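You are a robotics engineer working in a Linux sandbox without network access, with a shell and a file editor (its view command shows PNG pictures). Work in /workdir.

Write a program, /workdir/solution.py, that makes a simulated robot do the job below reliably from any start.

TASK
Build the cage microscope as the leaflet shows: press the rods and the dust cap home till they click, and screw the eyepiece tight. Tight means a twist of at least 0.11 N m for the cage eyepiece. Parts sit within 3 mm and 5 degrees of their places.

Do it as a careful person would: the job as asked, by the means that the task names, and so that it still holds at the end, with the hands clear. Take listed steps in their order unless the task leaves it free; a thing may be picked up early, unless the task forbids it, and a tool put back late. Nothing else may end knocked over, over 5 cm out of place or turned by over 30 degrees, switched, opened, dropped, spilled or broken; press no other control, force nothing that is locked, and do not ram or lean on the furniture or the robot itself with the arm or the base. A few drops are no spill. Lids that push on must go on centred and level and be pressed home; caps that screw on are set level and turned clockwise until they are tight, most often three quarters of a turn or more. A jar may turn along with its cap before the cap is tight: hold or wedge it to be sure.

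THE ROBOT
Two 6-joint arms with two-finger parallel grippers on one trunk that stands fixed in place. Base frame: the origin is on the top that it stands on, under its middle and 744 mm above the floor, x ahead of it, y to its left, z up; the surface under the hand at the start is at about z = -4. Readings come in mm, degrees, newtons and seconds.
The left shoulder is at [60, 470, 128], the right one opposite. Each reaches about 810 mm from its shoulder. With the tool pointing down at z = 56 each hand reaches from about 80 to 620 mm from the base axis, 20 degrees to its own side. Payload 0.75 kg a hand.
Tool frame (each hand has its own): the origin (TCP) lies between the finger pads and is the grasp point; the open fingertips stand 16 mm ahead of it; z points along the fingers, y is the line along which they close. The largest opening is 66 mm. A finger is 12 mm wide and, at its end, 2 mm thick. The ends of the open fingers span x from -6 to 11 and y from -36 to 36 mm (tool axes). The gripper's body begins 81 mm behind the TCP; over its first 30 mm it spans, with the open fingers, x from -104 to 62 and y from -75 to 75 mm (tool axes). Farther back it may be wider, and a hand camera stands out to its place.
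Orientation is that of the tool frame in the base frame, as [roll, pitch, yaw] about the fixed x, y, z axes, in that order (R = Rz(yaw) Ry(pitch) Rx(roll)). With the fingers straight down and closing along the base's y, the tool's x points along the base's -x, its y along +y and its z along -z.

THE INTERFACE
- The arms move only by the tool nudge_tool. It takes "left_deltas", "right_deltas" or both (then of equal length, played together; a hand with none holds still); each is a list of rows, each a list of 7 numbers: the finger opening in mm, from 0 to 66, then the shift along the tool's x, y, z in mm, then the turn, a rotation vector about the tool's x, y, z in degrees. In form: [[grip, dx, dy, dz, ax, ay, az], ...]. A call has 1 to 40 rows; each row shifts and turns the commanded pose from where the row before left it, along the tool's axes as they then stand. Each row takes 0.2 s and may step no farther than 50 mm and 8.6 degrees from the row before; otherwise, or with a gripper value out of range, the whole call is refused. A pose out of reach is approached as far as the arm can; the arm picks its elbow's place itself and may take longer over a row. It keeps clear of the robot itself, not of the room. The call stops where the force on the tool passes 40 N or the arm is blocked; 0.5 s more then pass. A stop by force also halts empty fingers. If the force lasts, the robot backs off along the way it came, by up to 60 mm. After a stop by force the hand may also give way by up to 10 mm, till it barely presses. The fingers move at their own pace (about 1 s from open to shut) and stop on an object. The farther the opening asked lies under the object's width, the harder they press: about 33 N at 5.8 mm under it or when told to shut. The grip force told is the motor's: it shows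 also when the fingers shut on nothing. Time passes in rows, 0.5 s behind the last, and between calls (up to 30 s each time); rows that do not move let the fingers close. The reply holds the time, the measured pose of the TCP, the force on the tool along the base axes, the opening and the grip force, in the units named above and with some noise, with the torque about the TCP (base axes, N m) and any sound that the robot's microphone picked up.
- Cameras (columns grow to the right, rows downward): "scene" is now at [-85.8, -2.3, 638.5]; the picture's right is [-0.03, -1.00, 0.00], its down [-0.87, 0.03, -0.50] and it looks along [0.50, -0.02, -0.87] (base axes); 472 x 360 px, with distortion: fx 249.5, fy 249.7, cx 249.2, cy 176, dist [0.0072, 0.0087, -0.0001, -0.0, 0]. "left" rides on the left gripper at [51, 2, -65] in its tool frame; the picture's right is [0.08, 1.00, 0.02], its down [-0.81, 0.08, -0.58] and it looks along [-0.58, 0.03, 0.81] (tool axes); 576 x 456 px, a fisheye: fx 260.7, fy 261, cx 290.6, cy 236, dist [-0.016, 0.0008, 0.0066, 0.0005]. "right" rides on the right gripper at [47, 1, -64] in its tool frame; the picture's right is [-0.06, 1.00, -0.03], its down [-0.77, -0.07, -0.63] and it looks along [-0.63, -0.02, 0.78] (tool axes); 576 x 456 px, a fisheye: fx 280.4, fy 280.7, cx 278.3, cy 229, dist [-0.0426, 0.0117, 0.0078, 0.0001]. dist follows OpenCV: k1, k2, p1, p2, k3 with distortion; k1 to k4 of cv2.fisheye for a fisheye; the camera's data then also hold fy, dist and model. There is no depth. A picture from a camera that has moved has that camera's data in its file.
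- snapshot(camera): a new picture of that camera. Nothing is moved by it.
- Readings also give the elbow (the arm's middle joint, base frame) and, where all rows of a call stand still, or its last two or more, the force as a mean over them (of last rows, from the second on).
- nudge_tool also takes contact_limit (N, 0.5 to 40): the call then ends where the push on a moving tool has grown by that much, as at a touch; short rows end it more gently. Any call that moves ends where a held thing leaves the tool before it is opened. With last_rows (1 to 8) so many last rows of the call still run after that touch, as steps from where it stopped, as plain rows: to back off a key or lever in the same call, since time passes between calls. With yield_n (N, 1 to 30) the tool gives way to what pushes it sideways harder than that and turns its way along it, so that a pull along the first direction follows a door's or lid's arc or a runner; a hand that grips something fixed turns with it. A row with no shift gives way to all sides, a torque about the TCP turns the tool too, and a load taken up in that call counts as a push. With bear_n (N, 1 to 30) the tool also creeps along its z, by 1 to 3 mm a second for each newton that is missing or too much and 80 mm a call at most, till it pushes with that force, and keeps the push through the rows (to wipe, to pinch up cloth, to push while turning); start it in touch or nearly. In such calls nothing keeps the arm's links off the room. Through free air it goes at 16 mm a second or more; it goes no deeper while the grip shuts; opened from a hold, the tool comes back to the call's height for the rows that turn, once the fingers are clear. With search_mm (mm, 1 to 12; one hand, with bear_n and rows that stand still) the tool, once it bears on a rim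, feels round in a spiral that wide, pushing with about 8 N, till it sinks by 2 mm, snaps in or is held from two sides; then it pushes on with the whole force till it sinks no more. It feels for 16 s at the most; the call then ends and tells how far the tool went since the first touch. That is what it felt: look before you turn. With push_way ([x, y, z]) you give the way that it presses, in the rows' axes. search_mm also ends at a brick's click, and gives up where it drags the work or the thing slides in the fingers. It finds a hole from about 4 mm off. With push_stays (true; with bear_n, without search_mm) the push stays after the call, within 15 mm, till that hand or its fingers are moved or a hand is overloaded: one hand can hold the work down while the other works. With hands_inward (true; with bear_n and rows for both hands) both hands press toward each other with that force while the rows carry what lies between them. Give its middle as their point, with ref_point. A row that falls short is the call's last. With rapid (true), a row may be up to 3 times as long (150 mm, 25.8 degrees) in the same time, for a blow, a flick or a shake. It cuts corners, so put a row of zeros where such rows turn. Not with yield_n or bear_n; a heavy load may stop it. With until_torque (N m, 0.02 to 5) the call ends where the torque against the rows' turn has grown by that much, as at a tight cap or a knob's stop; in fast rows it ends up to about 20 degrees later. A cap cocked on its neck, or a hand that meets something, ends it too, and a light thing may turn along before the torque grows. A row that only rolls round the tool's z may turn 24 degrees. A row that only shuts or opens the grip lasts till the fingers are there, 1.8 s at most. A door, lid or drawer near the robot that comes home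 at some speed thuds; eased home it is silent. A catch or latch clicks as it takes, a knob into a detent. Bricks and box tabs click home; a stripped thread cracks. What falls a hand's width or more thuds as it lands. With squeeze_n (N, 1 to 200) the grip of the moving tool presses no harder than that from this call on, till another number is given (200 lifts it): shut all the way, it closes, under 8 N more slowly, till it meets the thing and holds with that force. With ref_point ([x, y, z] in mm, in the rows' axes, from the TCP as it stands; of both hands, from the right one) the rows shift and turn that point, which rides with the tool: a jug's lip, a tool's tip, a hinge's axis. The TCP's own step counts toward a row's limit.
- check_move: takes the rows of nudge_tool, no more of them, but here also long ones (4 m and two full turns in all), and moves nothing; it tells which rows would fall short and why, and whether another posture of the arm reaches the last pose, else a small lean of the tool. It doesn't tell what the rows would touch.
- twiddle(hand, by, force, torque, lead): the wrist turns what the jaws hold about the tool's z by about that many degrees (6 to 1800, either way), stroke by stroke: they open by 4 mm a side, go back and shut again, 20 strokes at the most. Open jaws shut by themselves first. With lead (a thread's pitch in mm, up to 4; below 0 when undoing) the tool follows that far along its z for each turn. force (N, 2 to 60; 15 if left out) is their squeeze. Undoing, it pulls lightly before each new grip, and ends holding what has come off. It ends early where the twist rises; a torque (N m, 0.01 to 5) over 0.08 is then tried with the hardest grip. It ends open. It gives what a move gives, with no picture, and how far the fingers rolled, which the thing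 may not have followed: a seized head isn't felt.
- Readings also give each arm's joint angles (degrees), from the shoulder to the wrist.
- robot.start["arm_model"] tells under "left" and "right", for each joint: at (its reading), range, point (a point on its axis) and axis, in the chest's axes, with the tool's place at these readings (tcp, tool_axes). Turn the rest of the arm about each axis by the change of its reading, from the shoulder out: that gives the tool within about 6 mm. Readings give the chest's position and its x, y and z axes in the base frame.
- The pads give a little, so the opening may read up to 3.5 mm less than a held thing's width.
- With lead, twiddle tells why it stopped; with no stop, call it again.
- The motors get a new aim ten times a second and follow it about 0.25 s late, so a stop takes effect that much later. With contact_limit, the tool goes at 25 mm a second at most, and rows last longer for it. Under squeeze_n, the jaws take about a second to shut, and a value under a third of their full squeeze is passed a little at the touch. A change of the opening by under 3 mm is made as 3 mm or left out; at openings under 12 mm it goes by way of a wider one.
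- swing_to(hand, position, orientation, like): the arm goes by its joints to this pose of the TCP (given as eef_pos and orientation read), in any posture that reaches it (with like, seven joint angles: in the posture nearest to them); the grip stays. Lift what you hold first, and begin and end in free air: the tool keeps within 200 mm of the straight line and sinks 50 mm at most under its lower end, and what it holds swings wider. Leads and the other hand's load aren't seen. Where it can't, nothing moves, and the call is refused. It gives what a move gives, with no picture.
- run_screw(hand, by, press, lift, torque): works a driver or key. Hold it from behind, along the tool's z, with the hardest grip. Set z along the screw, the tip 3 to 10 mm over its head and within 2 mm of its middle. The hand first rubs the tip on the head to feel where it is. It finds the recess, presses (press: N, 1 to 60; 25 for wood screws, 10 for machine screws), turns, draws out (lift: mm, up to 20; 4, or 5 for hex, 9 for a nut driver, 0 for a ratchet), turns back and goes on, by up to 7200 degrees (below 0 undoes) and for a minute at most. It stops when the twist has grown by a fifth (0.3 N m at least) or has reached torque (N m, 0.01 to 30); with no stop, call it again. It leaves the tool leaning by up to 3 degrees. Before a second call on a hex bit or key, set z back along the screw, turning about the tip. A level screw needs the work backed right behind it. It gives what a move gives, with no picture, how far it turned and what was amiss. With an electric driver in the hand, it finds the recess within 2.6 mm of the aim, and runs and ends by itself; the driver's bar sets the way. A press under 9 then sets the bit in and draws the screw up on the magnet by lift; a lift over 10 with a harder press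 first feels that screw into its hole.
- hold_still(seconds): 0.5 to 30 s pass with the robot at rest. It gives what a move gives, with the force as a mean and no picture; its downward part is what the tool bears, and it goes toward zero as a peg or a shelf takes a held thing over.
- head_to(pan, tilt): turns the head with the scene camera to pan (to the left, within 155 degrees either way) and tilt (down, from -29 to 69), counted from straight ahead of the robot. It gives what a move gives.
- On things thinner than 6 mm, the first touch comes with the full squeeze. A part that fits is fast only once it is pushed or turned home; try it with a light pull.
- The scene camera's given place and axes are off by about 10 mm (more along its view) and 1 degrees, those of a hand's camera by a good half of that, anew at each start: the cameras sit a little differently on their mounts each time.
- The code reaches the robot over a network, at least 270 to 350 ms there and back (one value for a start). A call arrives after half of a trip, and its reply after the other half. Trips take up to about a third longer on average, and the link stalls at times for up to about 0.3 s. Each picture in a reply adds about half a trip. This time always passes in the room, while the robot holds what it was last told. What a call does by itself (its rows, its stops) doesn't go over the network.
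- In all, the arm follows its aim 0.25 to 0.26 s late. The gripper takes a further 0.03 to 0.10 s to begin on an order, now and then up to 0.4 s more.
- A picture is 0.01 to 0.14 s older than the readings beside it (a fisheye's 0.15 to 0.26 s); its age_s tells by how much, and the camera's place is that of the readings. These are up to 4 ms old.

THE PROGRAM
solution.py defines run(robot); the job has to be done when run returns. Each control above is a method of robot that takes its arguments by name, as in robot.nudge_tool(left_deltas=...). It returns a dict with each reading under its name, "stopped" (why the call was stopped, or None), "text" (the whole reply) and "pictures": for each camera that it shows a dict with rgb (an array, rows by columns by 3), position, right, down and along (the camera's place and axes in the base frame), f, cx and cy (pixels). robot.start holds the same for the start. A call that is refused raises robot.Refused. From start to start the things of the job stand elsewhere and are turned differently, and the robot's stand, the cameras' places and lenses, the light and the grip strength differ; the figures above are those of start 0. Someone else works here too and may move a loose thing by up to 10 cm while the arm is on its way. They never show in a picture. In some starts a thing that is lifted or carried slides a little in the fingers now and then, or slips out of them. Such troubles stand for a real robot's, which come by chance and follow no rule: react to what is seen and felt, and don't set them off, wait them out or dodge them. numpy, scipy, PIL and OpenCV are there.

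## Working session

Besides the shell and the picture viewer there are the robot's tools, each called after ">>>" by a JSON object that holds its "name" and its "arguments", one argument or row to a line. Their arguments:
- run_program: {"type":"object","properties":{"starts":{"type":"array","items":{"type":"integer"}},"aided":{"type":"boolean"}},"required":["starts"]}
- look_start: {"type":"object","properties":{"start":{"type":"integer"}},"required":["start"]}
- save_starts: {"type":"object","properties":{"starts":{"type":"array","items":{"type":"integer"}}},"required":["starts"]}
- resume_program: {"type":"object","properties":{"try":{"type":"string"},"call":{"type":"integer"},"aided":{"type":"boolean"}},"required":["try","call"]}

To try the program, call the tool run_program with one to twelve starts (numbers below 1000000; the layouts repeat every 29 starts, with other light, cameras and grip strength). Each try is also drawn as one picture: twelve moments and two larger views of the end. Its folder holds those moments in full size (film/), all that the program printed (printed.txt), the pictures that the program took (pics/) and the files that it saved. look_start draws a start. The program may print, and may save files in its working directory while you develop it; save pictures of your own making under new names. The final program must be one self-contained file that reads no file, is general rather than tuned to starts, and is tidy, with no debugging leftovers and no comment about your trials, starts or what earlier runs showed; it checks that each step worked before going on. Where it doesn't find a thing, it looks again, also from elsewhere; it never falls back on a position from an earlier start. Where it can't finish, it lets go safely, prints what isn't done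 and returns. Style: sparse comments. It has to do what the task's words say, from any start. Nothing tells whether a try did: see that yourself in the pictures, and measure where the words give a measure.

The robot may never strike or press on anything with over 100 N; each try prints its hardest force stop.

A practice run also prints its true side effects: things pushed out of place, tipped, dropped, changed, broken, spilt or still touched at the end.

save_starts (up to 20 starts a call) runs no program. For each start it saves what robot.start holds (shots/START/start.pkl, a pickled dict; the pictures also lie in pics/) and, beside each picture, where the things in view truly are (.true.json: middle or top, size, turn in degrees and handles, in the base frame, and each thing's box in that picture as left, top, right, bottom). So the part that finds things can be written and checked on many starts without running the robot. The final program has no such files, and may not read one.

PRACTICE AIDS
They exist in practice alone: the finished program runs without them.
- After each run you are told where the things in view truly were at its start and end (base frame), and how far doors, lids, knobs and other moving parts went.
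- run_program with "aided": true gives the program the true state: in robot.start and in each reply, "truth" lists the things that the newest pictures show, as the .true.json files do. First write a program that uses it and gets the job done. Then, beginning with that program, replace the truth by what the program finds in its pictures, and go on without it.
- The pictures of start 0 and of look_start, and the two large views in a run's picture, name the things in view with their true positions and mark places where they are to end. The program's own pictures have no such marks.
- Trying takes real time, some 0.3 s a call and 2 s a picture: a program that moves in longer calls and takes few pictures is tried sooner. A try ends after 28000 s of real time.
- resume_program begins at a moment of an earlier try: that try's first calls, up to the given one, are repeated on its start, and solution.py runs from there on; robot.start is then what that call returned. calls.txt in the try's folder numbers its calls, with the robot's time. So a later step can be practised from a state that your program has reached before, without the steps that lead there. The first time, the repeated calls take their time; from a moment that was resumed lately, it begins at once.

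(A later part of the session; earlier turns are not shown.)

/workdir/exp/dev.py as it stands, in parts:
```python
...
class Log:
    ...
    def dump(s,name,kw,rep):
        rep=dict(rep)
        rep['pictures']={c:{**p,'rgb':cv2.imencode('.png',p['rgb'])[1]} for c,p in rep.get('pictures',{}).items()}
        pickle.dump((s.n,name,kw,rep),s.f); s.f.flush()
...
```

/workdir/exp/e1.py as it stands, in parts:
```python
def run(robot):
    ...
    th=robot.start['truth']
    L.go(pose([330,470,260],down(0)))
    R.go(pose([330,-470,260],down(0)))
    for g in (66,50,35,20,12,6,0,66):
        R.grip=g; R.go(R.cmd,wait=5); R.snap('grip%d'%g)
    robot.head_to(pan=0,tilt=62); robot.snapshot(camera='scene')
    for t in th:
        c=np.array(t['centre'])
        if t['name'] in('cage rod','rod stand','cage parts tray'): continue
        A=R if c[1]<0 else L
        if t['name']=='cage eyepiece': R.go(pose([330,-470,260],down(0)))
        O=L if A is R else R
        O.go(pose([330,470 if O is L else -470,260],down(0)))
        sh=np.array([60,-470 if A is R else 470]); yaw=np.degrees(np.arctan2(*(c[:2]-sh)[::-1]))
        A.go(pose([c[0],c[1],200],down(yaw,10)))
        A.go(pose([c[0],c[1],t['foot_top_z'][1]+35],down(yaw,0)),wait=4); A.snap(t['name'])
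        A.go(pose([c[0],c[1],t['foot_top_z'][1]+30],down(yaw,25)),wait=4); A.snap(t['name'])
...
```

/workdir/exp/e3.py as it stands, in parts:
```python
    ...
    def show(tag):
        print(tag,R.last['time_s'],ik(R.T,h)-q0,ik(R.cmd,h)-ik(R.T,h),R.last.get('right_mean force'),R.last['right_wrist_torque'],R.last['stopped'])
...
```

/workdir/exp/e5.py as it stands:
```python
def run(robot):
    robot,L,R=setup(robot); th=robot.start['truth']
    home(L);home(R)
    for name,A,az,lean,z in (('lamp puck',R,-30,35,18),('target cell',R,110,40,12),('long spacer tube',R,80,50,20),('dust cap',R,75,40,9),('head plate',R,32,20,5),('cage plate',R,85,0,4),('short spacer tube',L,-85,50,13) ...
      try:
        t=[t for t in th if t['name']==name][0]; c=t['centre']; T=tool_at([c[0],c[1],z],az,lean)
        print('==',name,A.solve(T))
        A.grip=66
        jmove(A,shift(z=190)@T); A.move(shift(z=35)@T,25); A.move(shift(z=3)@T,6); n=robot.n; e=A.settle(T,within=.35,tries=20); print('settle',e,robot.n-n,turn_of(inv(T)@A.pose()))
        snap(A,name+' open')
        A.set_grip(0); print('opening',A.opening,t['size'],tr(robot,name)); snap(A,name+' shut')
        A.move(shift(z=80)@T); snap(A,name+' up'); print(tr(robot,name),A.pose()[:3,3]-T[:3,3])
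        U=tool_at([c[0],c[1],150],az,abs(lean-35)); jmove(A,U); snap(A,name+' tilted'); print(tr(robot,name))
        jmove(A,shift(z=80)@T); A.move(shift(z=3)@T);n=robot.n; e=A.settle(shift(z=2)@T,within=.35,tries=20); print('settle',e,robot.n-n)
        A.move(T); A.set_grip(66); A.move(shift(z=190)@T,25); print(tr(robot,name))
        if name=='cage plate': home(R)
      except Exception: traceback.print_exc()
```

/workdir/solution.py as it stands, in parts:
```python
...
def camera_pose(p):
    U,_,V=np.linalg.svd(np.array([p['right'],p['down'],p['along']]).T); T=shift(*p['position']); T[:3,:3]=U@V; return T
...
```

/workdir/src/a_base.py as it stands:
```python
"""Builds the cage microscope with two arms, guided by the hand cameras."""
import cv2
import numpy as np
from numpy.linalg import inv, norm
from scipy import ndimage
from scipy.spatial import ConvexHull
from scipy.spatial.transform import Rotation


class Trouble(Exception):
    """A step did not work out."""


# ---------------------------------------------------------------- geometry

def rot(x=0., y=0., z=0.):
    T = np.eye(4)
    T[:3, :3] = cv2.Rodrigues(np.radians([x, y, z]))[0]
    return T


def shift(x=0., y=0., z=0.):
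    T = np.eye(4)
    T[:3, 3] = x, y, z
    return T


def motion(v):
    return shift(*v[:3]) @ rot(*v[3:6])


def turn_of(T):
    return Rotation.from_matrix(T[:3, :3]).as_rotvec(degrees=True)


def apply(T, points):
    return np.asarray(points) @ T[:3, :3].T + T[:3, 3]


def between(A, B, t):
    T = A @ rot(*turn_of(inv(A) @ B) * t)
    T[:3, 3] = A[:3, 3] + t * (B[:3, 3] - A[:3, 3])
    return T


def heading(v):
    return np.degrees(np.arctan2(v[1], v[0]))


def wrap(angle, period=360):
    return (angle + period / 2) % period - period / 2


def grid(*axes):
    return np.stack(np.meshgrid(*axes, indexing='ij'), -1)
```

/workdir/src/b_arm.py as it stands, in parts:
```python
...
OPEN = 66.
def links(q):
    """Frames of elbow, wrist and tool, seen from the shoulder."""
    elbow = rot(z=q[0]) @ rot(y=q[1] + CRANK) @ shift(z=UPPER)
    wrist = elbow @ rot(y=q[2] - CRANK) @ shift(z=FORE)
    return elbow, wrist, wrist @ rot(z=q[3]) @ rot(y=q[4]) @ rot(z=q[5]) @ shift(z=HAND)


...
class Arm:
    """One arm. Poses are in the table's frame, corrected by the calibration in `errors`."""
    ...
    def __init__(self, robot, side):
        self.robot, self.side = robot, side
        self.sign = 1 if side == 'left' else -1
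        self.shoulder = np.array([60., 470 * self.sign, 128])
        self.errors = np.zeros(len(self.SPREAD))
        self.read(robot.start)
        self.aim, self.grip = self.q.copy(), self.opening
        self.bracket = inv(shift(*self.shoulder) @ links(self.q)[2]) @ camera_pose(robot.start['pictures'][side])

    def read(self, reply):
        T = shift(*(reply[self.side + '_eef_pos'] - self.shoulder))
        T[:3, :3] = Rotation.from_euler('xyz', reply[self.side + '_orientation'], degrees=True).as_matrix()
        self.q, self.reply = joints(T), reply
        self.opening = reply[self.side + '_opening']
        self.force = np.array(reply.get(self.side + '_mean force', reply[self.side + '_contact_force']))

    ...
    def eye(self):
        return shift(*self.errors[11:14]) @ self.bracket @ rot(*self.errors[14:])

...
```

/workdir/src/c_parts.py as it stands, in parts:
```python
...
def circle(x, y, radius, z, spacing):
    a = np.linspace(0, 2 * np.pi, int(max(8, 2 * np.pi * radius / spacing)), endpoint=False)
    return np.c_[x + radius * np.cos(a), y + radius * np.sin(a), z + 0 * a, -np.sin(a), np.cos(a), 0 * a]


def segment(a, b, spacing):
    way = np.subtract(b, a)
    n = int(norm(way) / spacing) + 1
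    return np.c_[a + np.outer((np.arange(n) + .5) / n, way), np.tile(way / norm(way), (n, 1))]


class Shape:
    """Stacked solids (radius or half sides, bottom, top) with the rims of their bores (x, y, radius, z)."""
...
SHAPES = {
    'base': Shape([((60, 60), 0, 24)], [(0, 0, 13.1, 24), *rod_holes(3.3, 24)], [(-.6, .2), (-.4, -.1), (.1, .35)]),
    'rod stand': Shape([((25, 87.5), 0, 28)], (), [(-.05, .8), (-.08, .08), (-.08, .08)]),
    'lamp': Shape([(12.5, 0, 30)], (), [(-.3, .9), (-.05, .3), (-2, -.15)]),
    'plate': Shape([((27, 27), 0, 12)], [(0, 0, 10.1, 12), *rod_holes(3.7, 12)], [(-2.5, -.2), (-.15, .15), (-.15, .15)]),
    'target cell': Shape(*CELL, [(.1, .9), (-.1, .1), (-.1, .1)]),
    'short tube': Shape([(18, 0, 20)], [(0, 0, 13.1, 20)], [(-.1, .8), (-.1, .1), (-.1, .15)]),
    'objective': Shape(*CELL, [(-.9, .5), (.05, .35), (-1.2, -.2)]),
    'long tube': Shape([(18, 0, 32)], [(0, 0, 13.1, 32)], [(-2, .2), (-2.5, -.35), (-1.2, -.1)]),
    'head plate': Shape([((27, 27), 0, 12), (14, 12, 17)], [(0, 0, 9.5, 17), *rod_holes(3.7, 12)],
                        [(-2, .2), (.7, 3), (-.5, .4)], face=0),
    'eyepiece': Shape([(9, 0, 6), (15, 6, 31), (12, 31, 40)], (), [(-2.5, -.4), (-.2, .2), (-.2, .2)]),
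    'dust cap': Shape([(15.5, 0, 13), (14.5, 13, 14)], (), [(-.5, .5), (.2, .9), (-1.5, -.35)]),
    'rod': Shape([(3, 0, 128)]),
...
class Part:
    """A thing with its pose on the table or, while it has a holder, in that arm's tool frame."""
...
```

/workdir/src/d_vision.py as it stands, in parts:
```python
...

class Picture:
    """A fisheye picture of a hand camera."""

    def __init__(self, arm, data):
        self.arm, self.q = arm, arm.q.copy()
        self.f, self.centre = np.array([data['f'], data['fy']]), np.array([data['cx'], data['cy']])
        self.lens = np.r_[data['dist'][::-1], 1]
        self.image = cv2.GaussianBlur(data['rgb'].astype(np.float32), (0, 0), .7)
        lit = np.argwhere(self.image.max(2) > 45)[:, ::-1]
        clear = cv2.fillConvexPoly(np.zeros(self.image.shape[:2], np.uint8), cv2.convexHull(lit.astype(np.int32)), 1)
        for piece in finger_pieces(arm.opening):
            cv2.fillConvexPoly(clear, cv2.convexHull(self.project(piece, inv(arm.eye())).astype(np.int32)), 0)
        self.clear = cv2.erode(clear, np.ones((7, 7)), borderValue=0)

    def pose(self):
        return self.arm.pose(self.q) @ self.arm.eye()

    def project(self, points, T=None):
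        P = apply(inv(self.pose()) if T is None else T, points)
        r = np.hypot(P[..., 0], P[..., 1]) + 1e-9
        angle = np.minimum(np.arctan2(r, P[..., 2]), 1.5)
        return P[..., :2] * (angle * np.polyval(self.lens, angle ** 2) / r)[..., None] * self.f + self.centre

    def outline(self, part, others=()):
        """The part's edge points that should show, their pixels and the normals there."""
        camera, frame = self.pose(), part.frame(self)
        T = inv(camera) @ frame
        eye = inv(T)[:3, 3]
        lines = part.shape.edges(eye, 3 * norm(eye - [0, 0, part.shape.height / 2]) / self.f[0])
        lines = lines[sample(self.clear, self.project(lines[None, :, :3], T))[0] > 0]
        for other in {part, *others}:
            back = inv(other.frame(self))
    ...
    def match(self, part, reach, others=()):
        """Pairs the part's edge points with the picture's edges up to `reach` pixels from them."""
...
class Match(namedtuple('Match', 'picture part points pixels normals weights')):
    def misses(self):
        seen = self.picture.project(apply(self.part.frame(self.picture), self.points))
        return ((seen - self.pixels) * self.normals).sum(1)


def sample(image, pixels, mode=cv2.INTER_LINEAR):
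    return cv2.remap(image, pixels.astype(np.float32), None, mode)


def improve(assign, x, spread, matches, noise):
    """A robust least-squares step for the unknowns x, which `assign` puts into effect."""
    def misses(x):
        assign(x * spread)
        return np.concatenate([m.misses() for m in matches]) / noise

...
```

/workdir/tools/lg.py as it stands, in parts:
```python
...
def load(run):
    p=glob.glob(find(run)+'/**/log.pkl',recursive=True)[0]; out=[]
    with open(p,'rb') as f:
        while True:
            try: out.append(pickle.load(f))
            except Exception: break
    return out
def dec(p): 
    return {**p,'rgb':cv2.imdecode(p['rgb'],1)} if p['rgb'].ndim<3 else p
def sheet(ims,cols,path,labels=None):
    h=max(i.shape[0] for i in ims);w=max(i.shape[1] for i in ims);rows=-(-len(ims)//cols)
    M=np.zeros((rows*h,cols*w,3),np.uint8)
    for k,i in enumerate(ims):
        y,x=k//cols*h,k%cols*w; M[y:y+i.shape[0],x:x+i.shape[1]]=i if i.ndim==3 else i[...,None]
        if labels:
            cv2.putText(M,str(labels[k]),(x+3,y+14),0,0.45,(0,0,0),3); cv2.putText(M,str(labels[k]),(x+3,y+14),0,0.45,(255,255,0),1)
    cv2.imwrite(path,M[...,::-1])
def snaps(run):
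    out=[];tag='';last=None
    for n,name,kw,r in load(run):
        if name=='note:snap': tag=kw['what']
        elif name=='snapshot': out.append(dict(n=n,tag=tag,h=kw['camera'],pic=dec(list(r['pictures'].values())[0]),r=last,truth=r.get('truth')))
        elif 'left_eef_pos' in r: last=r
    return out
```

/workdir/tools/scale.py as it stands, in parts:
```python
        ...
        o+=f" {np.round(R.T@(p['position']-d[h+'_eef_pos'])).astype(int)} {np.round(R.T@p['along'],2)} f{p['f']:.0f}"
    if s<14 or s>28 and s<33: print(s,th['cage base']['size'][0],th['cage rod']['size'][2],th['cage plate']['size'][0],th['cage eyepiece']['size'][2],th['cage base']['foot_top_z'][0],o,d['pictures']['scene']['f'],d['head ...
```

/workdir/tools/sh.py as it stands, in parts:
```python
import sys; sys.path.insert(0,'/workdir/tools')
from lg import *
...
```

View /workdir/v/a.png

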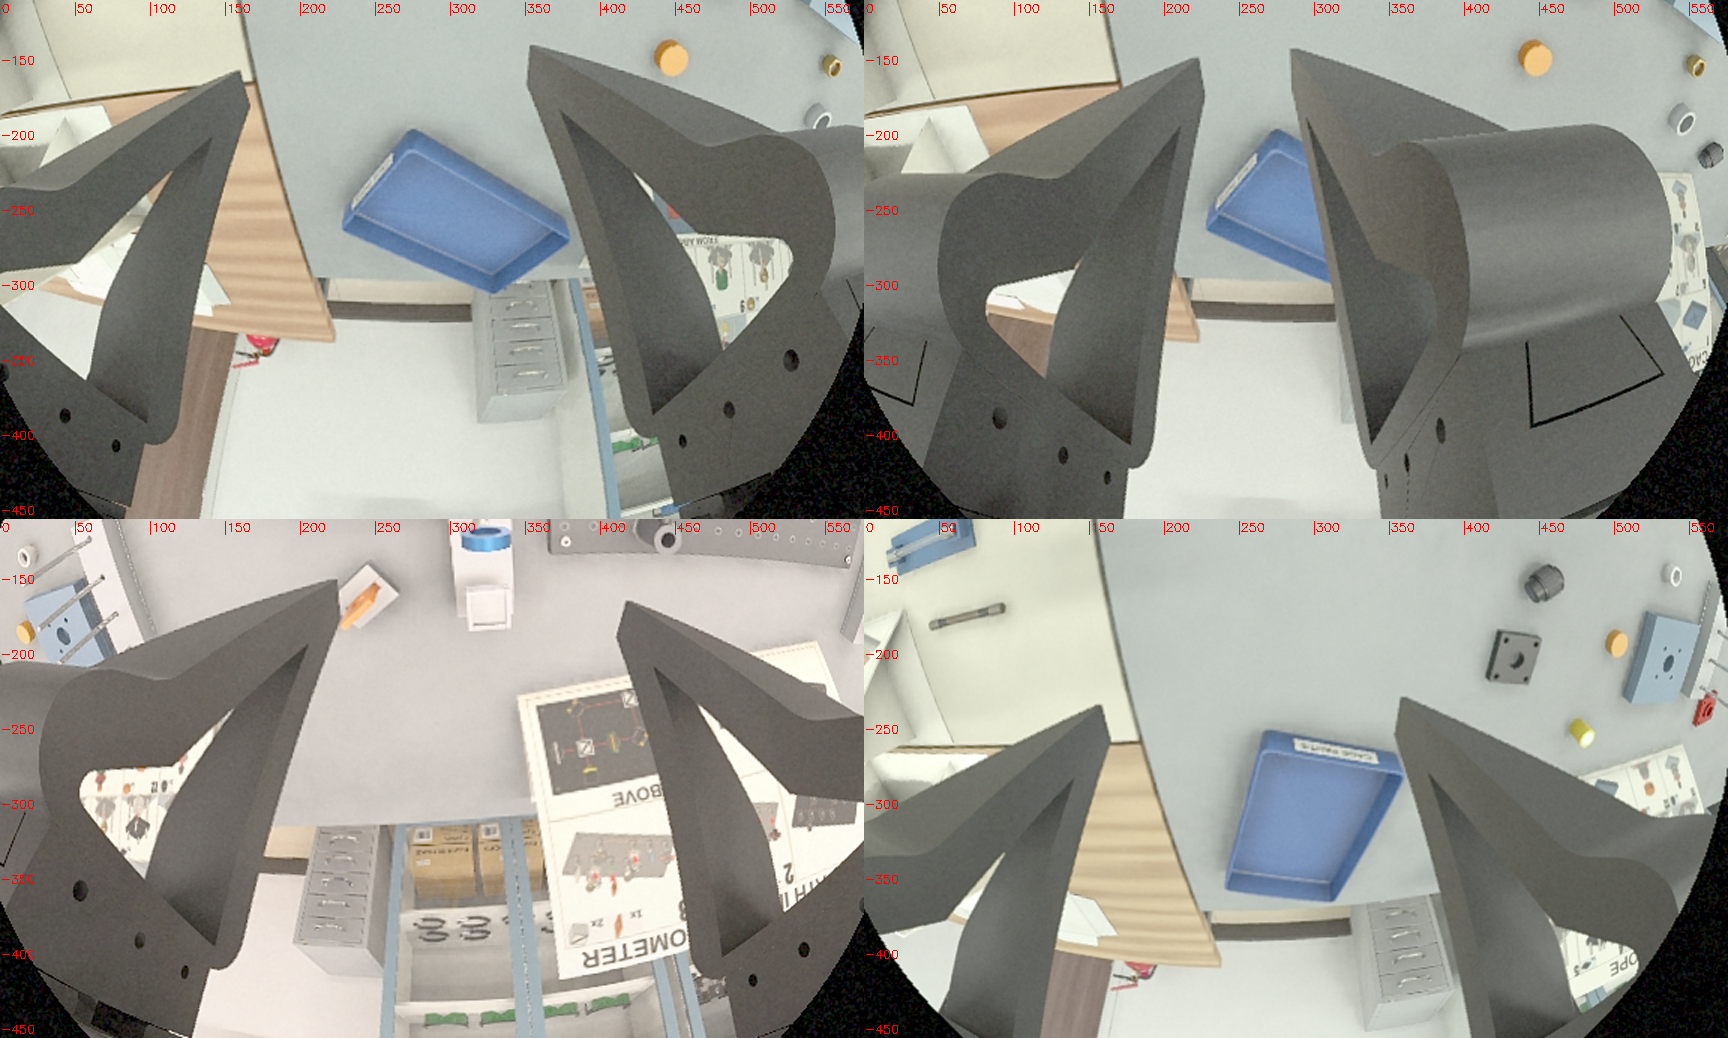

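```bash
cd /workdir && cat >> src/c_parts.py <<'EOF'
# Sections of a finger: tool z, from x, to x, and its inner and outer face beyond half the opening.
FINGER = np.array([[16, -4, 7, 0, 2], [-26, -16, 19, 3.7, 19], [-36, -19, 33, 4.5, 23], [-47, -22, 37, 5.5, 27],
                   [-62, -25, 30, 7, 33], [-81, -25, 20, 8, 40]])


def finger_pieces(opening):
    """Convex pieces of both fingers, each by the corners of two sections."""
    corners = np.array([[(x, opening / 2 + y, s[0]) for x in s[1:3] for y in s[3:]] for s in FINGER])
    return [np.vstack(corners[i:i + 2]) * [1, side, 1] for i in range(len(FINGER) - 1) for side in (1, -1)]


class Fingertips:
    """The outline of the open fingers' ends, as their own camera sees it."""

    height = 0

    def edges(self, eye, spacing):
        return np.vstack([segment(tip[a], tip[b], spacing) for tip in finger_pieces(OPEN)[:2]
                          for a, b in ((0, 2), (0, 4), (3, 7))])

    def hides(self, eye, points):
        return np.zeros(len(points), bool)


SHAPES['fingertips'] = Fingertips()


EOF
cat > tools/build.py <<'EOF'
import sys,glob
def text(extra=()):
    return ''.join(open(f).read().rstrip('\n')+'\n\n\n' for f in sorted(glob.glob('/workdir/src/*.py'))+['/workdir/exp/%s.py'%e for e in extra]).rstrip('\n')+'\n'
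if __name__=='__main__': open('/workdir/solution.py','w').write(text(sys.argv[1:]))
EOF
cat > tools/off.py <<'EOF'
import sys,time; sys.path[:0]=['/workdir/tools','/workdir/v']
import build; open('/workdir/v/sol.py','w').write(build.text())
import sol; from sol import *
from lg import *
np.set_printoptions(suppress=True,precision=2,linewidth=220)
NAMES={'cage base':'base','lamp puck':'lamp','cage plate':'plate','target cell':'target cell','short spacer tube':'short tube','objective cell':'objective','long spacer tube':'long tube','head plate':'head plate','cage eyepiece':'eyepiece','dust cap':'dust cap','rod stand':'rod stand','cage rod':'rod'}
class Fake:
    def __init__(s,st): s.start={**st,'pictures':{c:dec(p) for c,p in st['pictures'].items()}}
def arms_of(run):
    f=Fake(load(run)[0][3]); return {h:Arm(f,h) for h in ('left','right')}
def pic_of(arms,s):
    a=arms[s['h']]; a.read(s['r']); p=Picture(a,s['pic']); p.tag=s['tag']; p.rgb=s['pic']['rgb']; p.truth=s['truth']; return p
def all_truth(run):
    th={}
    for n,name,kw,r in load(run):
        for t in r.get('truth',[]):
            if t['name'] in NAMES and not any(u['name']==t['name'] and norm(np.subtract(u['centre'],t['centre']))<(20 if t['name'] in('cage rod','cage plate') else 1e4) for u in th.values()): th[len(th)]=t
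    return list(th.values())
def draw(p,parts,k=1,others=(),im=None,col=(255,0,255),box=None,gam=.7):
    x0,y0,w,h=box or (0,0,576,456)
    if im is None:
        src=getattr(p,'rgb',p.image); M=np.array([[k,0,-x0*k+(k-1)/2],[0,k,-y0*k+(k-1)/2]],float)
        im=cv2.warpAffine((255*(src/255.)**gam).astype(np.uint8),M,(int(w*k),int(h*k)),flags=cv2.INTER_CUBIC)
    for part in parts:
        for u in p.outline(part,others)[1]: cv2.circle(im,tuple(int(v) for v in ((u-[x0,y0]+.5)*k-.5)*16),14,col,-1,cv2.LINE_AA,4)
    return im
def around(p,part,size=420,others=(),pad=1.25,gam=.7):
    u=p.outline(part)[1]
    if not len(u): return np.zeros((size,size,3),np.uint8)
    c=(u.min(0)+u.max(0))/2; w=np.ptp(u,axis=0).max()*pad+10
    return draw(p,[part],size/w,others,box=(c[0]-w/2,c[1]-w/2,w,w),gam=gam)
EOF
python3 - <<'EOF'
import re
s=open('src/a_base.py').read()
s=s.replace('import cv2\n','from collections import namedtuple\n\nimport cv2\n')
open('src/a_base.py','w').write(s)
s=open('src/b_arm.py').read()
s=s.replace("""        self.aim, self.grip = self.q.copy(), self.opening
        self.bracket = inv(shift(*self.shoulder) @ links(self.q)[2]) @ camera_pose(robot.start['pictures'][side])
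""","""        self.aim, self.grip = self.q.copy(), OPEN
        data = robot.start['pictures'][side]
        camera = shift(*data['position'])
        camera[:3, :3] = Rotation.from_matrix(np.c_[data['right'], data['down'], data['along']]).as_matrix()
        self.bracket = inv(shift(*self.shoulder) @ links(self.q)[2]) @ camera
""")
open('src/b_arm.py','w').write(s)
EOF
cat > tools/f1.py <<'EOF'
from off import *
import copy
ims=[]
for st in (0,2,3,12,16,21,27,28):
    run=f'runs/011_start{st}'; arms=arms_of(run); S=snaps(run)
    for h,a in arms.items():
        P=[pic_of(arms,s) for s in S if s['h']==h]
        c=copy.copy(P[0]); c.image=np.minimum(np.max([p.image for p in P],0),150); del c.rgb; c.clear=c.clear*0+1
        tips=Part('fingertips',np.eye(4),a)
        def assign(x): a.errors[11:]=x
        x=np.zeros(6)
        for reach in (40,25,12,6,3):
            m=c.match(tips,reach); x=improve(assign,x,Arm.SPREAD[11:],[m],reach/2)
        print(st,h,a.errors[11:],np.median(abs(m.misses())))
        ims.append(draw(c,[tips],.75,box=(0,80,576,376)))
sheet(ims,4,'v/a.png')
EOF
python3 tools/f1.py
```

```text
0 left [ 4.84 -2.73  4.83 -3.34 -0.2  -0.02] 0.21980108548504618
0 right [-1.35  6.05  1.26 -4.05  0.3   0.04] 0.29310524078088607
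2 left [ 8.05 -9.06  3.23 -3.27 -0.6  -0.24] 0.24830442134735686
2 right [-6.87 -2.07 11.6  -4.43 -0.72  0.56] 0.288317658937183
3 left [ 4.09 -5.19 12.05 -2.58  0.09  0.38] 0.23623602370670205
3 right [-1.24 -5.54 16.58 -3.78  0.15  0.58] 0.2306058381800236
12 left [ 0.33 -6.37  1.82 -3.8   0.2  -0.03] 0.21705992788445147
12 right [ 3.3  -0.66  9.86 -2.97  0.13  0.69] 0.18554348603987694
16 left [ 0.31 -1.89  2.47 -4.09  0.18 -0.08] 0.2475226186480282
16 right [ 3.57 -1.73  2.5  -3.23 -0.37  0.13] 0.2299048323175817
21 left [ 2.87 -4.12  4.22 -3.23  0.75 -0.3 ] 0.2154924918186099
21 right [ 2.97 -2.77  0.98 -3.77  0.27  0.59] 0.23897253102446359
27 left [ 1.74 -6.18  0.84 -3.44  0.54 -0.89] 0.18943036075747363
27 right [ 6.46  0.11 10.4  -3.12 -0.28  0.26] 0.1967175805061908
28 left [ 0.39  2.15 10.68 -3.09  0.18 -0.87] 0.2219614017570481
28 right [ 7.21 -5.3   1.43 -3.68 -0.59  0.54] 0.21392414136162502
```

View /workdir/v/a.png

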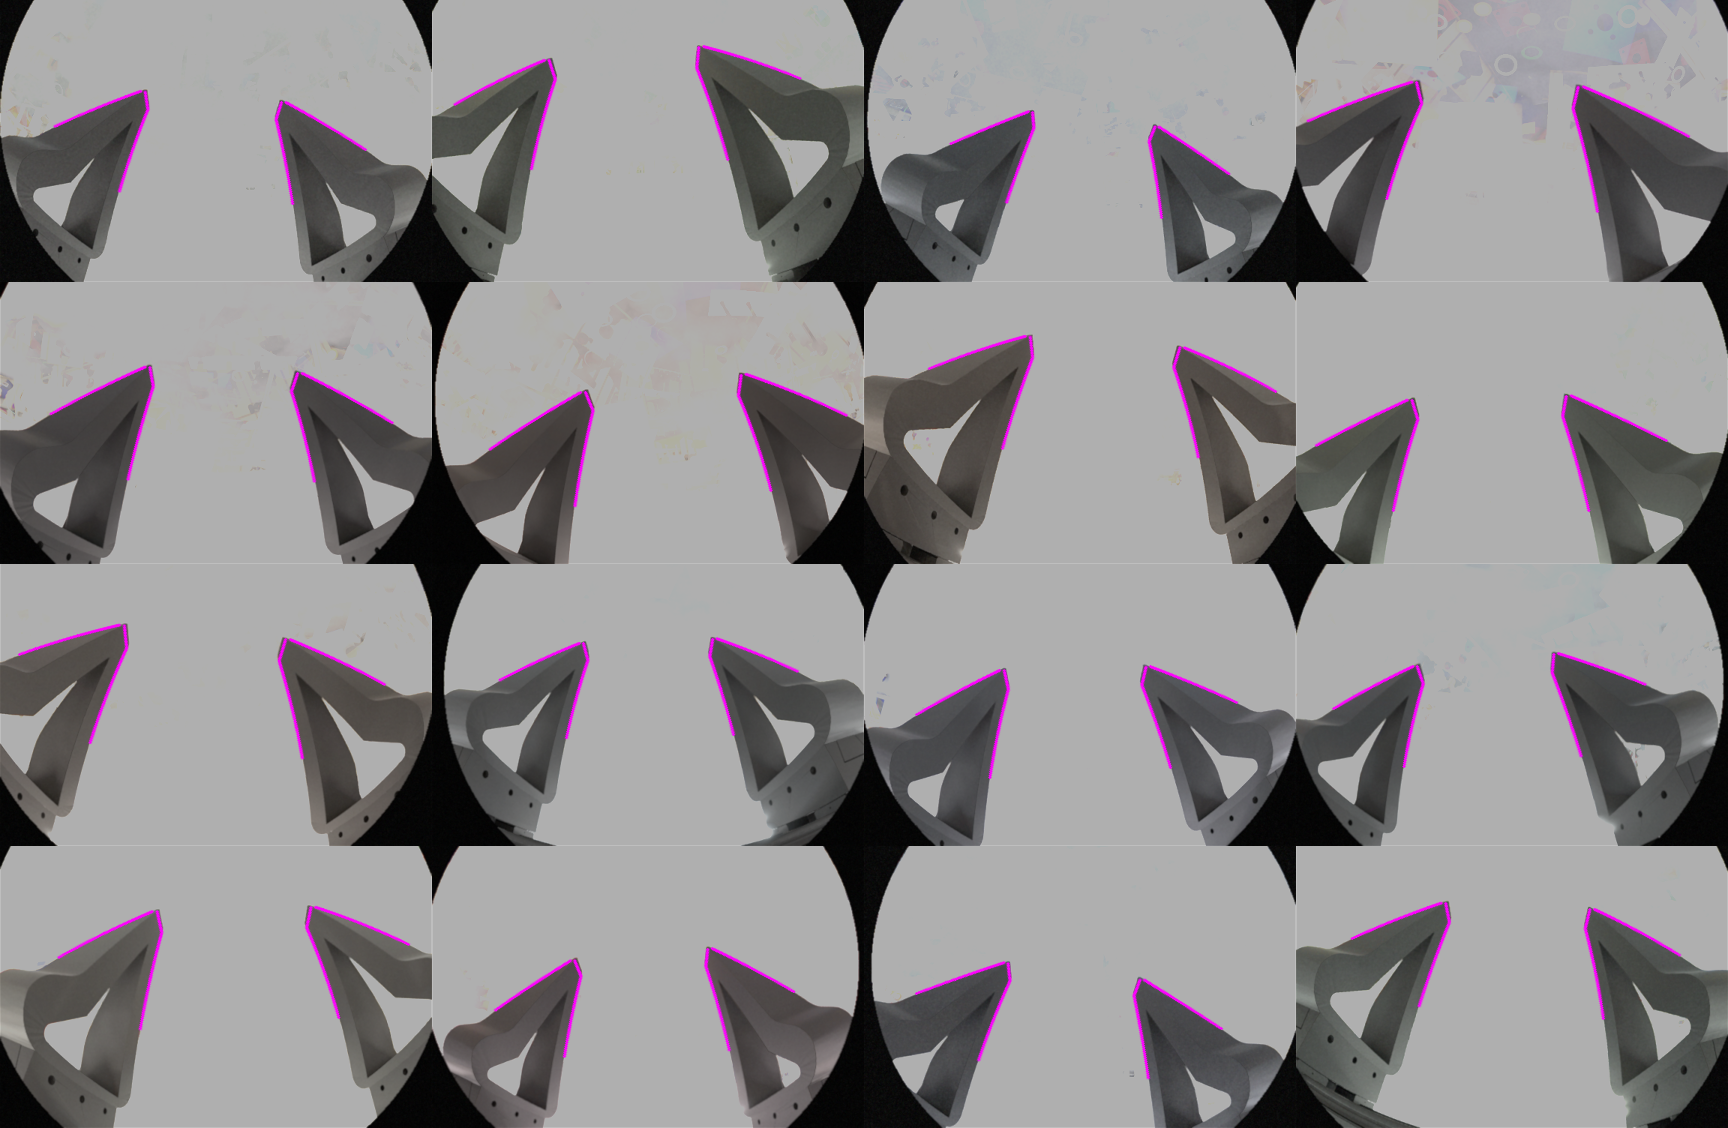

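```bash
cd /workdir && python3 - <<'EOF'
s=open('src/d_vision.py').read()
a=s.index("    def __init__(self, arm, data):"); b=s.index("    def pose(self):")
s=s[:a]+'''    def __init__(self, arm, data):
        self.arm, self.q, self.opening = arm, arm.q.copy(), arm.opening
        self.f, self.centre = np.array([data['f'], data['fy']]), np.array([data['cx'], data['cy']])
        self.lens = np.r_[data['dist'][::-1], 1]
        self.image = cv2.GaussianBlur(data['rgb'].astype(np.float32), (0, 0), .7)
        self.prepare()

    def prepare(self):
        """Masks the fingers and the lens's dark corners, and relates the colours to the table's."""
        lit = np.argwhere(self.image.max(2) > 45)[:, ::-1].astype(np.int32)
        clear = cv2.fillConvexPoly(np.zeros(self.image.shape[:2], np.float32), cv2.convexHull(lit), 1)
        for piece in finger_pieces(self.opening):
            cv2.fillConvexPoly(clear, cv2.convexHull(self.project(piece, inv(self.arm.eye())).astype(np.int32)), 0)
        self.clear = cv2.erode(clear, np.ones((5, 5)), borderValue=0)
        tint = np.log(self.image + 8) @ np.float32([[1 / 3, 1, 0], [1 / 3, -1, -1], [1 / 3, 0, 1]])
        pixels, weight = self.cover(BENCH[::5, ::5], 0)
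        if weight.any():
            tint -= [np.quantile(c, .5, weights=weight, method='inverted_cdf') for c in cv2.split(sample(tint, pixels))]
        self.tint = tint

    def cover(self, places, z):
        """The pixels of a level grid of places, and how well each is seen."""
        points = np.dstack([places, np.full(places.shape[:2], z)])
        pixels, way = self.project(points), self.pose()[:3, 3] - points
        detail = np.clip(way[..., 2] / norm(way, axis=2) ** 3 * self.f[0] ** 2, 0, 1)
        return pixels, (sample(self.clear, pixels) * detail).astype(np.float32)

'''+s[b:]
s=s.replace('''class Picture:''','''BENCH = grid(np.arange(-20, 650, 2.), np.arange(-630, 630, 2.))


class Picture:''')
s+='''def edge_field(image):
    """Edge directions as doubled angles, so that edges of either sign add up and clutter cancels."""
    dy, dx = (np.atleast_3d(cv2.Scharr(image, cv2.CV_32F, *order, scale=1 / 32)) for order in ((0, 1), (1, 0)))
    field = np.dstack([(dx * dx - dy * dy).sum(2), (2 * dx * dy).sum(2)])
    return field, (dx * dx + dy * dy).sum(2, keepdims=True)


def spot(pictures, shape, places=BENCH, count=1):
    """The likeliest poses of a shape that stands on the table, by its top face's edges and colour."""
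    cell, scale = places[1, 0, 0] - places[0, 0, 0], Part.scale
    total, seen = 0, .12 + .04 * len(pictures)
    for picture in pictures:
        pixels, weight = picture.cover(places, shape.face * scale)
        field, strength = edge_field(sample(picture.image, pixels))
        low, high = np.transpose(shape.colour)
        alike = sample(cv2.inRange(picture.tint, low, high), pixels) / np.float32(255)
        total = total + np.dstack([field / (strength + 3 ** 2), alike]) * weight[..., None]
        seen = seen + weight
    *field, alike = cv2.split(total / seen[..., None])
    steps = cell * np.arange(-int(shape.radius / cell) - 6, int(shape.radius / cell) + 7)
    turns = np.arange(0, shape.period or 1, np.degrees(1.5 * cell / shape.radius))
    scores = []
    for turn in turns:
        xy = grid(steps, steps) @ rot(z=turn)[:2, :2] / scale
        outside = (abs(xy) - shape.outline).max(2) if shape.period else norm(xy, axis=2) - shape.outline
        beyond = np.max([outside] + [r - norm(xy - [x, y], axis=2) for x, y, r, _ in shape.bores], 0)
        face = cv2.GaussianBlur(np.clip(.5 - beyond / cell, 0, 1).astype(np.float32), (0, 0), .6)
        rim, strength = edge_field(face)
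        edges = sum(cv2.filter2D(f, -1, k / strength.sum()) for f, k in zip(field, cv2.split(rim)))
        inner, outer = beyond < -.5, abs(outside - 6) < 2.5
        colour = cv2.filter2D(alike, -1, inner / inner.sum() - .6 * outer / outer.sum())
        scores.append(np.maximum(edges + .15, 0) * (colour + .1))
    score, found = np.max(scores, 0), []
    for _ in range(count):
        i = np.unravel_index(score.argmax(), score.shape)
        found.append((score[i], shift(*places[i]) @ rot(z=turns[np.argmax([s[i] for s in scores])])))
        score[norm(places - places[i], axis=2) < shape.width] = 0
    return found
'''
open('src/d_vision.py','w').write(s)
EOF
cat > src/e_survey.py <<'EOF'
# ---------------------------------------------------------------- calibration

def finger_picture(pictures):
    """The open fingers before a blank ground, since nothing else is dark in all of the pictures."""
    picture = copy.copy(pictures[0])
    picture.image = np.minimum(np.max([p.image for p in pictures], 0), 150)
    picture.clear = np.ones_like(picture.clear)
    return picture


def find_fingers(arm, pictures):
    def assign(x):
        arm.errors[11:] = x

    picture, tips, x = finger_picture(pictures), Part('fingertips', np.eye(4), arm), np.zeros(6)
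    tips.scale = 1
    for reach in (40, 25, 12, 6, 3):
        match = picture.match(tips, reach)
        x = improve(assign, x, Arm.SPREAD[11:], [match], reach / 2)
    for picture in pictures:
        picture.prepare()
    return match


def sightings(pictures, name):
    """Where a part shows in the single pictures, tied to the place that most of them agree on."""
    top = np.array([0, 0, SHAPES[name].face])
    found = [(picture, *spot([picture], SHAPES[name], BENCH[::2, ::2] if name == 'base' else BENCH)[0])
             for picture in pictures]
    found = [(picture, score, T, picture.project(apply(T, top))) for picture, score, T in found if score > .15]
    if len(found) < 3:
        return []
    part = Part(name, max((f[2] for f in found), key=lambda T: sum(
        score / (1 + (norm(picture.project(apply(T, top)) - pixel) / 40) ** 2) for picture, score, _, pixel in found)))
    return [Match(picture, part, np.array([top, top]), pixel, np.eye(2), np.full(2, 2 * score))
            for picture, score, _, pixel in found]


def adjust(arms, parts, matches, noise, scale_spread):
    """Fits the arms' errors, the parts' places and their common scale to what the pictures show."""
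    poses, scale = [part.local for part in parts], Part.scale

    def assign(x):
        for arm, errors in zip(arms, np.split(x[:len(known)], len(arms))):
            arm.errors = errors
        for part, T, (dx, dy, turn) in zip(parts, poses, x[len(known):-1].reshape(-1, 3)):
            part.local = displaced(T, T[:3, 3], [dx, dy, 0, 0, 0, turn])
        Part.scale = scale + x[-1]

    known = np.concatenate([arm.errors / Arm.SPREAD for arm in arms])
    spread = np.r_[np.tile(Arm.SPREAD, len(arms)), [50, 50, 5] * len(parts), scale_spread]
    improve(assign, np.r_[known, np.zeros(3 * len(parts) + 1)], spread, matches, noise)
EOF
python3 - <<'EOF'
s=open('src/a_base.py').read()
s=s.replace('from collections','import copy\nfrom collections')
s=s.replace('''def motion(v):
    return shift(*v[:3]) @ rot(*v[3:6])
''','''def displaced(T, pivot, by):
    """T turned about a point by the last three numbers and shifted by the first three."""
    return shift(*np.add(pivot, by[:3])) @ rot(*by[3:]) @ shift(*np.negative(pivot)) @ T
''')
open('src/a_base.py','w').write(s)
EOF
cat > tools/f2.py <<'EOF'
from off import *
for st in map(int,sys.argv[1:]):
    run=f'runs/011_start{st}'; arms=arms_of(run); S=snaps(run); t0=time.time(); Part.scale=1.
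    P=[pic_of(arms,s) for s in S if s['h']!='scene']; A=list(arms.values())
    F=[find_fingers(a,[p for p in P if p.arm is a]) for a in A]
    for a in A: a.errors*=0
    M=[m for n in ('base','lamp','dust cap','head plate','long tube') for m in sightings(P,n)]
    parts=list(dict.fromkeys(m.part for m in M)); t1=time.time()
    for noise in (25,12,6,3,1.5): adjust(A,parts,M,noise,0)
    for p in parts: print(p.name,p.local[:2,3],' '.join('%d:%.1f(%.1f)'%(P.index(m.picture),norm(m.misses()),m.weights[0]/2) for m in M if m.part is p))
    for a in A: print(a.errors)
    t2=time.time()
    th=all_truth(run)
    for n,sh in SHAPES.items():
        if n in('rod','fingertips'): continue
        if n=='eyepiece': sh=Shape([(17,0,15)],(),sh.colour)
        print(n,[t['centre'][:2] for t in th if NAMES[t['name']]==n],[(round(float(s),2),*T[:2,3].tolist()) for s,T in spot(P,sh,count=3)])
    print(t1-t0,t2-t1,time.time()-t2)
EOF
python3 tools/f2.py 12
```

```text
base [411.27  19.2 ] 0:0.3(0.2) 1:0.9(0.4) 2:1.2(0.5) 3:1.0(0.4) 5:1.1(0.3) 6:1.0(0.4) 7:0.4(0.2) 8:1.2(0.2) 10:0.9(0.3) 11:3.2(0.6) 12:1.5(0.3) 15:2.2(0.4) 17:0.7(0.2)
lamp [ 508.87 -105.35] 0:0.9(0.3) 1:0.8(0.4) 2:0.7(0.5) 3:1.0(0.4) 4:0.8(0.5) 5:256.0(0.3) 6:0.8(0.3) 7:402.5(0.2) 8:75.3(0.6) 11:0.4(0.4) 12:68.9(0.2) 14:215.9(0.4) 15:0.6(0.2) 16:44.8(0.2) 17:58.9(0.3)
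dust cap [397.88 -84.15] 0:0.1(0.4) 1:0.6(0.7) 2:1.4(0.9) 3:0.6(0.8) 4:3.2(0.3) 5:0.3(0.7) 6:0.1(0.6) 7:0.8(0.4) 8:0.6(0.5) 9:223.3(0.2) 11:0.4(0.7) 12:162.9(0.3) 13:247.9(0.2) 15:0.8(0.4) 16:0.3(0.2) 17:1.0(0.3)
head plate [489.35 217.55] 1:1.1(0.2) 2:1.8(0.3) 3:0.3(0.2) 10:1.0(0.6) 12:1.2(0.4) 13:0.6(0.5) 15:1.3(0.3) 16:1.0(0.3)
long tube [ 521.78 -282.12] 1:0.4(0.6) 3:0.7(0.3) 4:0.5(0.4) 6:0.9(0.2) 7:0.2(0.4) 11:0.4(0.2) 17:481.4(0.2)
[-0.04 -0.36  4.11  0.02 -0.14 -0.79  0.08  0.01  2.06  0.06  3.86 -0.37 -2.85 -2.41 -0.33 -0.42  0.6 ]
[ 0.04  0.37 -1.67  0.1   0.05  0.17 -0.37 -0.4  -0.44  0.94 -0.03  1.17 -0.87  2.93  0.3   0.36  0.25]
base [[413.0, 18.0]] [(0.5, 412.0, 20.0), (0.05, 648.0, -46.0), (0.04, 646.0, -166.0)]
rod stand [[380.0, 130.0]] [(0.46, 374.0, 130.0), (0.29, 328.0, 490.0), (0.26, 440.0, 130.0)]
lamp [[509.0, -106.0]] [(0.49, 508.0, -104.0), (0.1, 182.0, 34.0), (0.09, 394.0, -88.0)]
plate [[147.0, -169.0], [422.0, -232.0]] [(0.58, 422.0, -232.0), (0.48, 148.0, -170.0), (0.24, 346.0, -218.0)]
target cell [[306.0, -5.0]] [(0.74, 304.0, -4.0), (0.16, 562.0, 174.0), (0.15, 596.0, -92.0)]
short tube [[180.0, 166.0]] [(0.5, 180.0, 166.0), (0.25, 300.0, -4.0), (0.17, 610.0, -186.0)]
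objective [[179.0, 44.0]] [(0.52, 398.0, -84.0), (0.41, 178.0, 44.0), (0.11, 508.0, -104.0)]
long tube [[523.0, -283.0]] [(0.41, 522.0, -282.0), (0.07, 238.0, 496.0), (0.05, 506.0, -106.0)]
head plate [[491.0, 217.0]] [(0.5, 490.0, 218.0), (0.07, 422.0, -232.0), (0.07, 148.0, -170.0)]
eyepiece [[343.0, -218.0]] [(0.4, 340.0, -214.0), (0.27, 178.0, 168.0), (0.2, 146.0, -180.0)]
dust cap [[399.0, -85.0]] [(0.87, 398.0, -84.0), (0.09, 430.0, 402.0), (0.07, 178.0, 166.0)]
15.997430324554443 1.5333163738250732 9.643693208694458
```

```bash
cd /workdir && cat > tools/f3.py <<'EOF'
from off import *
for st in map(int,sys.argv[1:]):
    run=f'runs/011_start{st}'; arms=arms_of(run); S=snaps(run); t0=time.time(); Part.scale=1.
    P=[pic_of(arms,s) for s in S if s['h']!='scene']; A=list(arms.values())
    F=[find_fingers(a,[p for p in P if p.arm is a]) for a in A]
    for a in A: a.errors*=0
    M=[m for n in ('base','lamp','dust cap','head plate','long tube') for m in sightings(P,n)]
    parts=list(dict.fromkeys(m.part for m in M))
    for noise in (25,12,6,3,1.5): adjust(A,parts,M,noise,0)
    th=[t for t in all_truth(run) if t['name'] not in('cage rod','cage eyepiece')]
    d=np.mean([p.local[:2,3]-t['centre'][:2] for p in parts for t in th if NAMES[t['name']]==p.name],0)
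    parts=[Part(NAMES[t['name']],shift(*(t['centre'][:2]+d))@rot(z=t['yaw'])) for t in th]
    t1=time.time()
    for reach in (5,4,3,2,1.5):
        M=[m for p in P for part in parts for m in [p.match(part,reach,parts)] if len(m.points)>4]
        adjust(A,parts,M,reach/3,.05)
    mm=np.concatenate([m.misses() for m in M]); w=np.concatenate([m.weights for m in M])
    print(st,d,'scale',Part.scale,[t['size'][0]/120 for t in th if t['name']=='cage base'],len(mm),np.median(abs(mm[w>.5])),time.time()-t1)
    for a in A: print(a.errors)
    print(np.array([p.local[:2,3]-t['centre'][:2] for p,t in zip(parts,th)]).T)
    pickle.dump(([a.errors for a in A],Part.scale,[(p.name,p.local) for p in parts],[(m.points,m.pixels,m.normals,m.weights) for m in F]),open(f'v/cal{st}.pkl','wb'))
EOF
export OMP_NUM_THREADS=1 OPENBLAS_NUM_THREADS=1; python3 tools/f3.py 0 2 3 12 > v/o1 & python3 tools/f3.py 16 21 27 28 > v/o2; wait; cat v/o1 v/o2
```

```text
0 [-18.57  70.33] scale 1.0079917294915477 [1.0333333333333334] 11133 0.6306850883091313 6.635576009750366
[ 0.22  2.5   3.17 -0.15  0.64  0.9   0.4  -0.03 -3.46 -0.13 -0.15  2.53 -0.87  0.25 -0.13 -0.23 -0.15]
[-0.22 -2.5  -0.01 -0.3   0.94  2.69 -1.02 -0.9  -3.65 -2.08  0.25 -3.66  8.23  2.23 -0.31 -0.28 -0.53]
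[[-23.3  -24.06 -27.85 -25.55 -23.64 -21.98 -22.69 -22.81 -23.02 -22.94 -21.86]
 [ 72.11  69.45  64.52  71.59  68.53  69.06  70.84  69.01  70.04  68.18  70.51]]
2 [-1.38  1.47] scale 1.0250858917184553 [1.025] 14157 0.24176842947298277 7.107431888580322
[ 0.06 -0.43  0.27 -0.09  0.01  0.27  0.2  -0.38  0.15  1.92 -1.44  6.14 -8.45 -2.96 -0.4  -0.41 -0.11]
[-0.06  0.43  1.   -0.03  0.32  0.74 -0.11 -0.27 -1.3   0.06 -1.39 -8.43 -2.28  5.77 -0.89 -0.06 -0.26]
[[-2.37 -0.17 -1.63 -3.87 -1.43 -2.28 -4.04 -0.36 -0.13 -3.09 -2.53]
 [ 0.98  0.29  1.2   1.17  0.99  1.58  1.45  0.74  0.97  0.99  0.18]]
3 [7.8  1.28] scale 1.0354901430054937 [1.0416666666666667] 13163 0.2357142092595579 7.051483392715454
[ 0.04  0.38 -2.14 -0.18  0.23  0.39 -0.26  0.15 -0.28 -1.3  -1.38  1.12 -5.42  4.72  0.92  0.51  0.33]
[-0.06 -0.35 -1.86 -0.2   0.68  0.34 -0.4  -0.68  0.22 -1.83  0.94 -2.75 -5.38 11.22 -0.4  -0.14  0.32]
[[7.35 6.48 6.27 5.2  7.39 8.35 7.78 7.4  8.29 6.09 6.  ]
 [1.39 1.21 1.55 2.16 2.2  1.94 1.13 2.39 1.36 1.37 2.19]]
12 [-1.17  0.83] scale 0.9313740555141122 [0.9333333333333333] 11585 0.26120848340059916 6.748315811157227
[-0.05 -1.41  2.94  0.08 -0.1  -0.72  0.11 -0.02  2.08  0.01  4.03 -2.75 -5.14 -4.04  0.08 -0.3   0.8 ]
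[ 0.06  1.4   0.34 -0.03  0.74 -0.07 -0.58 -0.35 -0.42  0.95  0.03  1.44 -1.04  3.28  0.26  0.35  0.26]
[[-1.11 -0.74  0.09 -0.61  0.04 -0.99 -0.21 -1.22 -0.19 -0.79 -0.71]
 [ 0.08 -0.9   0.44 -0.1   0.35 -0.7   0.35 -0.59 -0.95  0.13 -0.49]]
16 [ 1.99 -1.5 ] scale 0.9887360526329474 [0.9916666666666667] 10032 0.2614441510568328 6.183794021606445
[ 0.05  0.11 -2.42 -0.06  0.55  0.52 -0.38 -0.29 -2.53 -1.36  3.45 -2.72 -0.53 -4.1  -0.23 -0.18  0.57]
[-0.04 -0.12 -1.23 -0.24  0.28  0.22 -0.18  0.08 -2.   -0.15  1.39  1.34 -1.67 -3.75  0.13 -0.35  0.09]
[[ 1.53  3.83  0.98  2.84 -0.99  0.49  1.72 -1.19  0.48  2.07  2.75]
 [-4.05 -4.37 -2.57 -5.52 -2.96 -5.02 -2.93 -4.29 -2.13 -4.79 -3.09]]
21 [-0.19  1.69] scale 0.9624016683342558 [0.9666666666666667] 11983 0.27343175255442353 6.666992902755737
[-0.09  1.56  3.31 -0.17  0.18  0.01 -0.05 -0.26 -0.75 -0.27  0.09  0.37 -3.53 -2.34  0.1   0.42  0.45]
[ 0.08 -1.55  2.99  0.17  0.6  -1.39 -0.58 -0.16  3.63  0.61 -0.53  0.65 -2.86 -5.96 -0.38  0.3   0.19]
[[ 0.42 -0.8  -0.89  1.12 -0.28  0.17  1.09  1.04 -0.06  0.15  1.06]
 [ 0.28  0.21 -0.43 -0.92  0.05  1.33  0.51  0.03  0.66  0.87 -0.65]]
27 [54.43 42.82] scale 0.9845532358730369 [1.0666666666666667] 12086 0.48149573413572416 7.345563888549805
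[ 0.11 -0.31  5.5   0.81  0.43  0.82 -0.92 -0.39 -1.04  0.06 -0.17  1.9  -5.92 -0.51 -0.   -0.29 -0.02]
[-0.1   0.3   2.39  0.68 -0.49  0.73  0.97 -0.04 -1.62 -1.13 -2.07  0.3  -2.    3.87  0.17 -0.08 -0.38]
[[51.97 45.91 55.75 50.98 55.17 53.54 57.59 55.53 56.21 54.86 54.05]
 [46.8  41.01 43.44 48.17 46.48 44.19 44.95 43.11 44.76 42.87 44.48]]
28 [-0.4  -4.79] scale 1.047251843292672 [1.05] 12807 0.2513982297678121 7.451687812805176
[-0.13 -1.07  2.6   0.06  0.   -1.6   0.22 -0.5   2.5  -1.72  1.97 -1.45  3.82  3.81  0.11 -0.19  0.08]
[ 0.15  1.05  2.61 -0.08  0.19 -0.82 -0.   -0.37 -0.44  2.63  0.56  4.78 -5.03 -5.1  -0.3  -0.28  0.17]
[[ 6.72 -3.24 -2.68  4.34  5.08  1.32 -4.29  0.84 -0.18 -3.73  3.49]
 [-4.67 -5.29 -5.21 -1.64 -3.8  -3.31 -0.56 -4.68 -1.35 -4.04 -3.14]]
```

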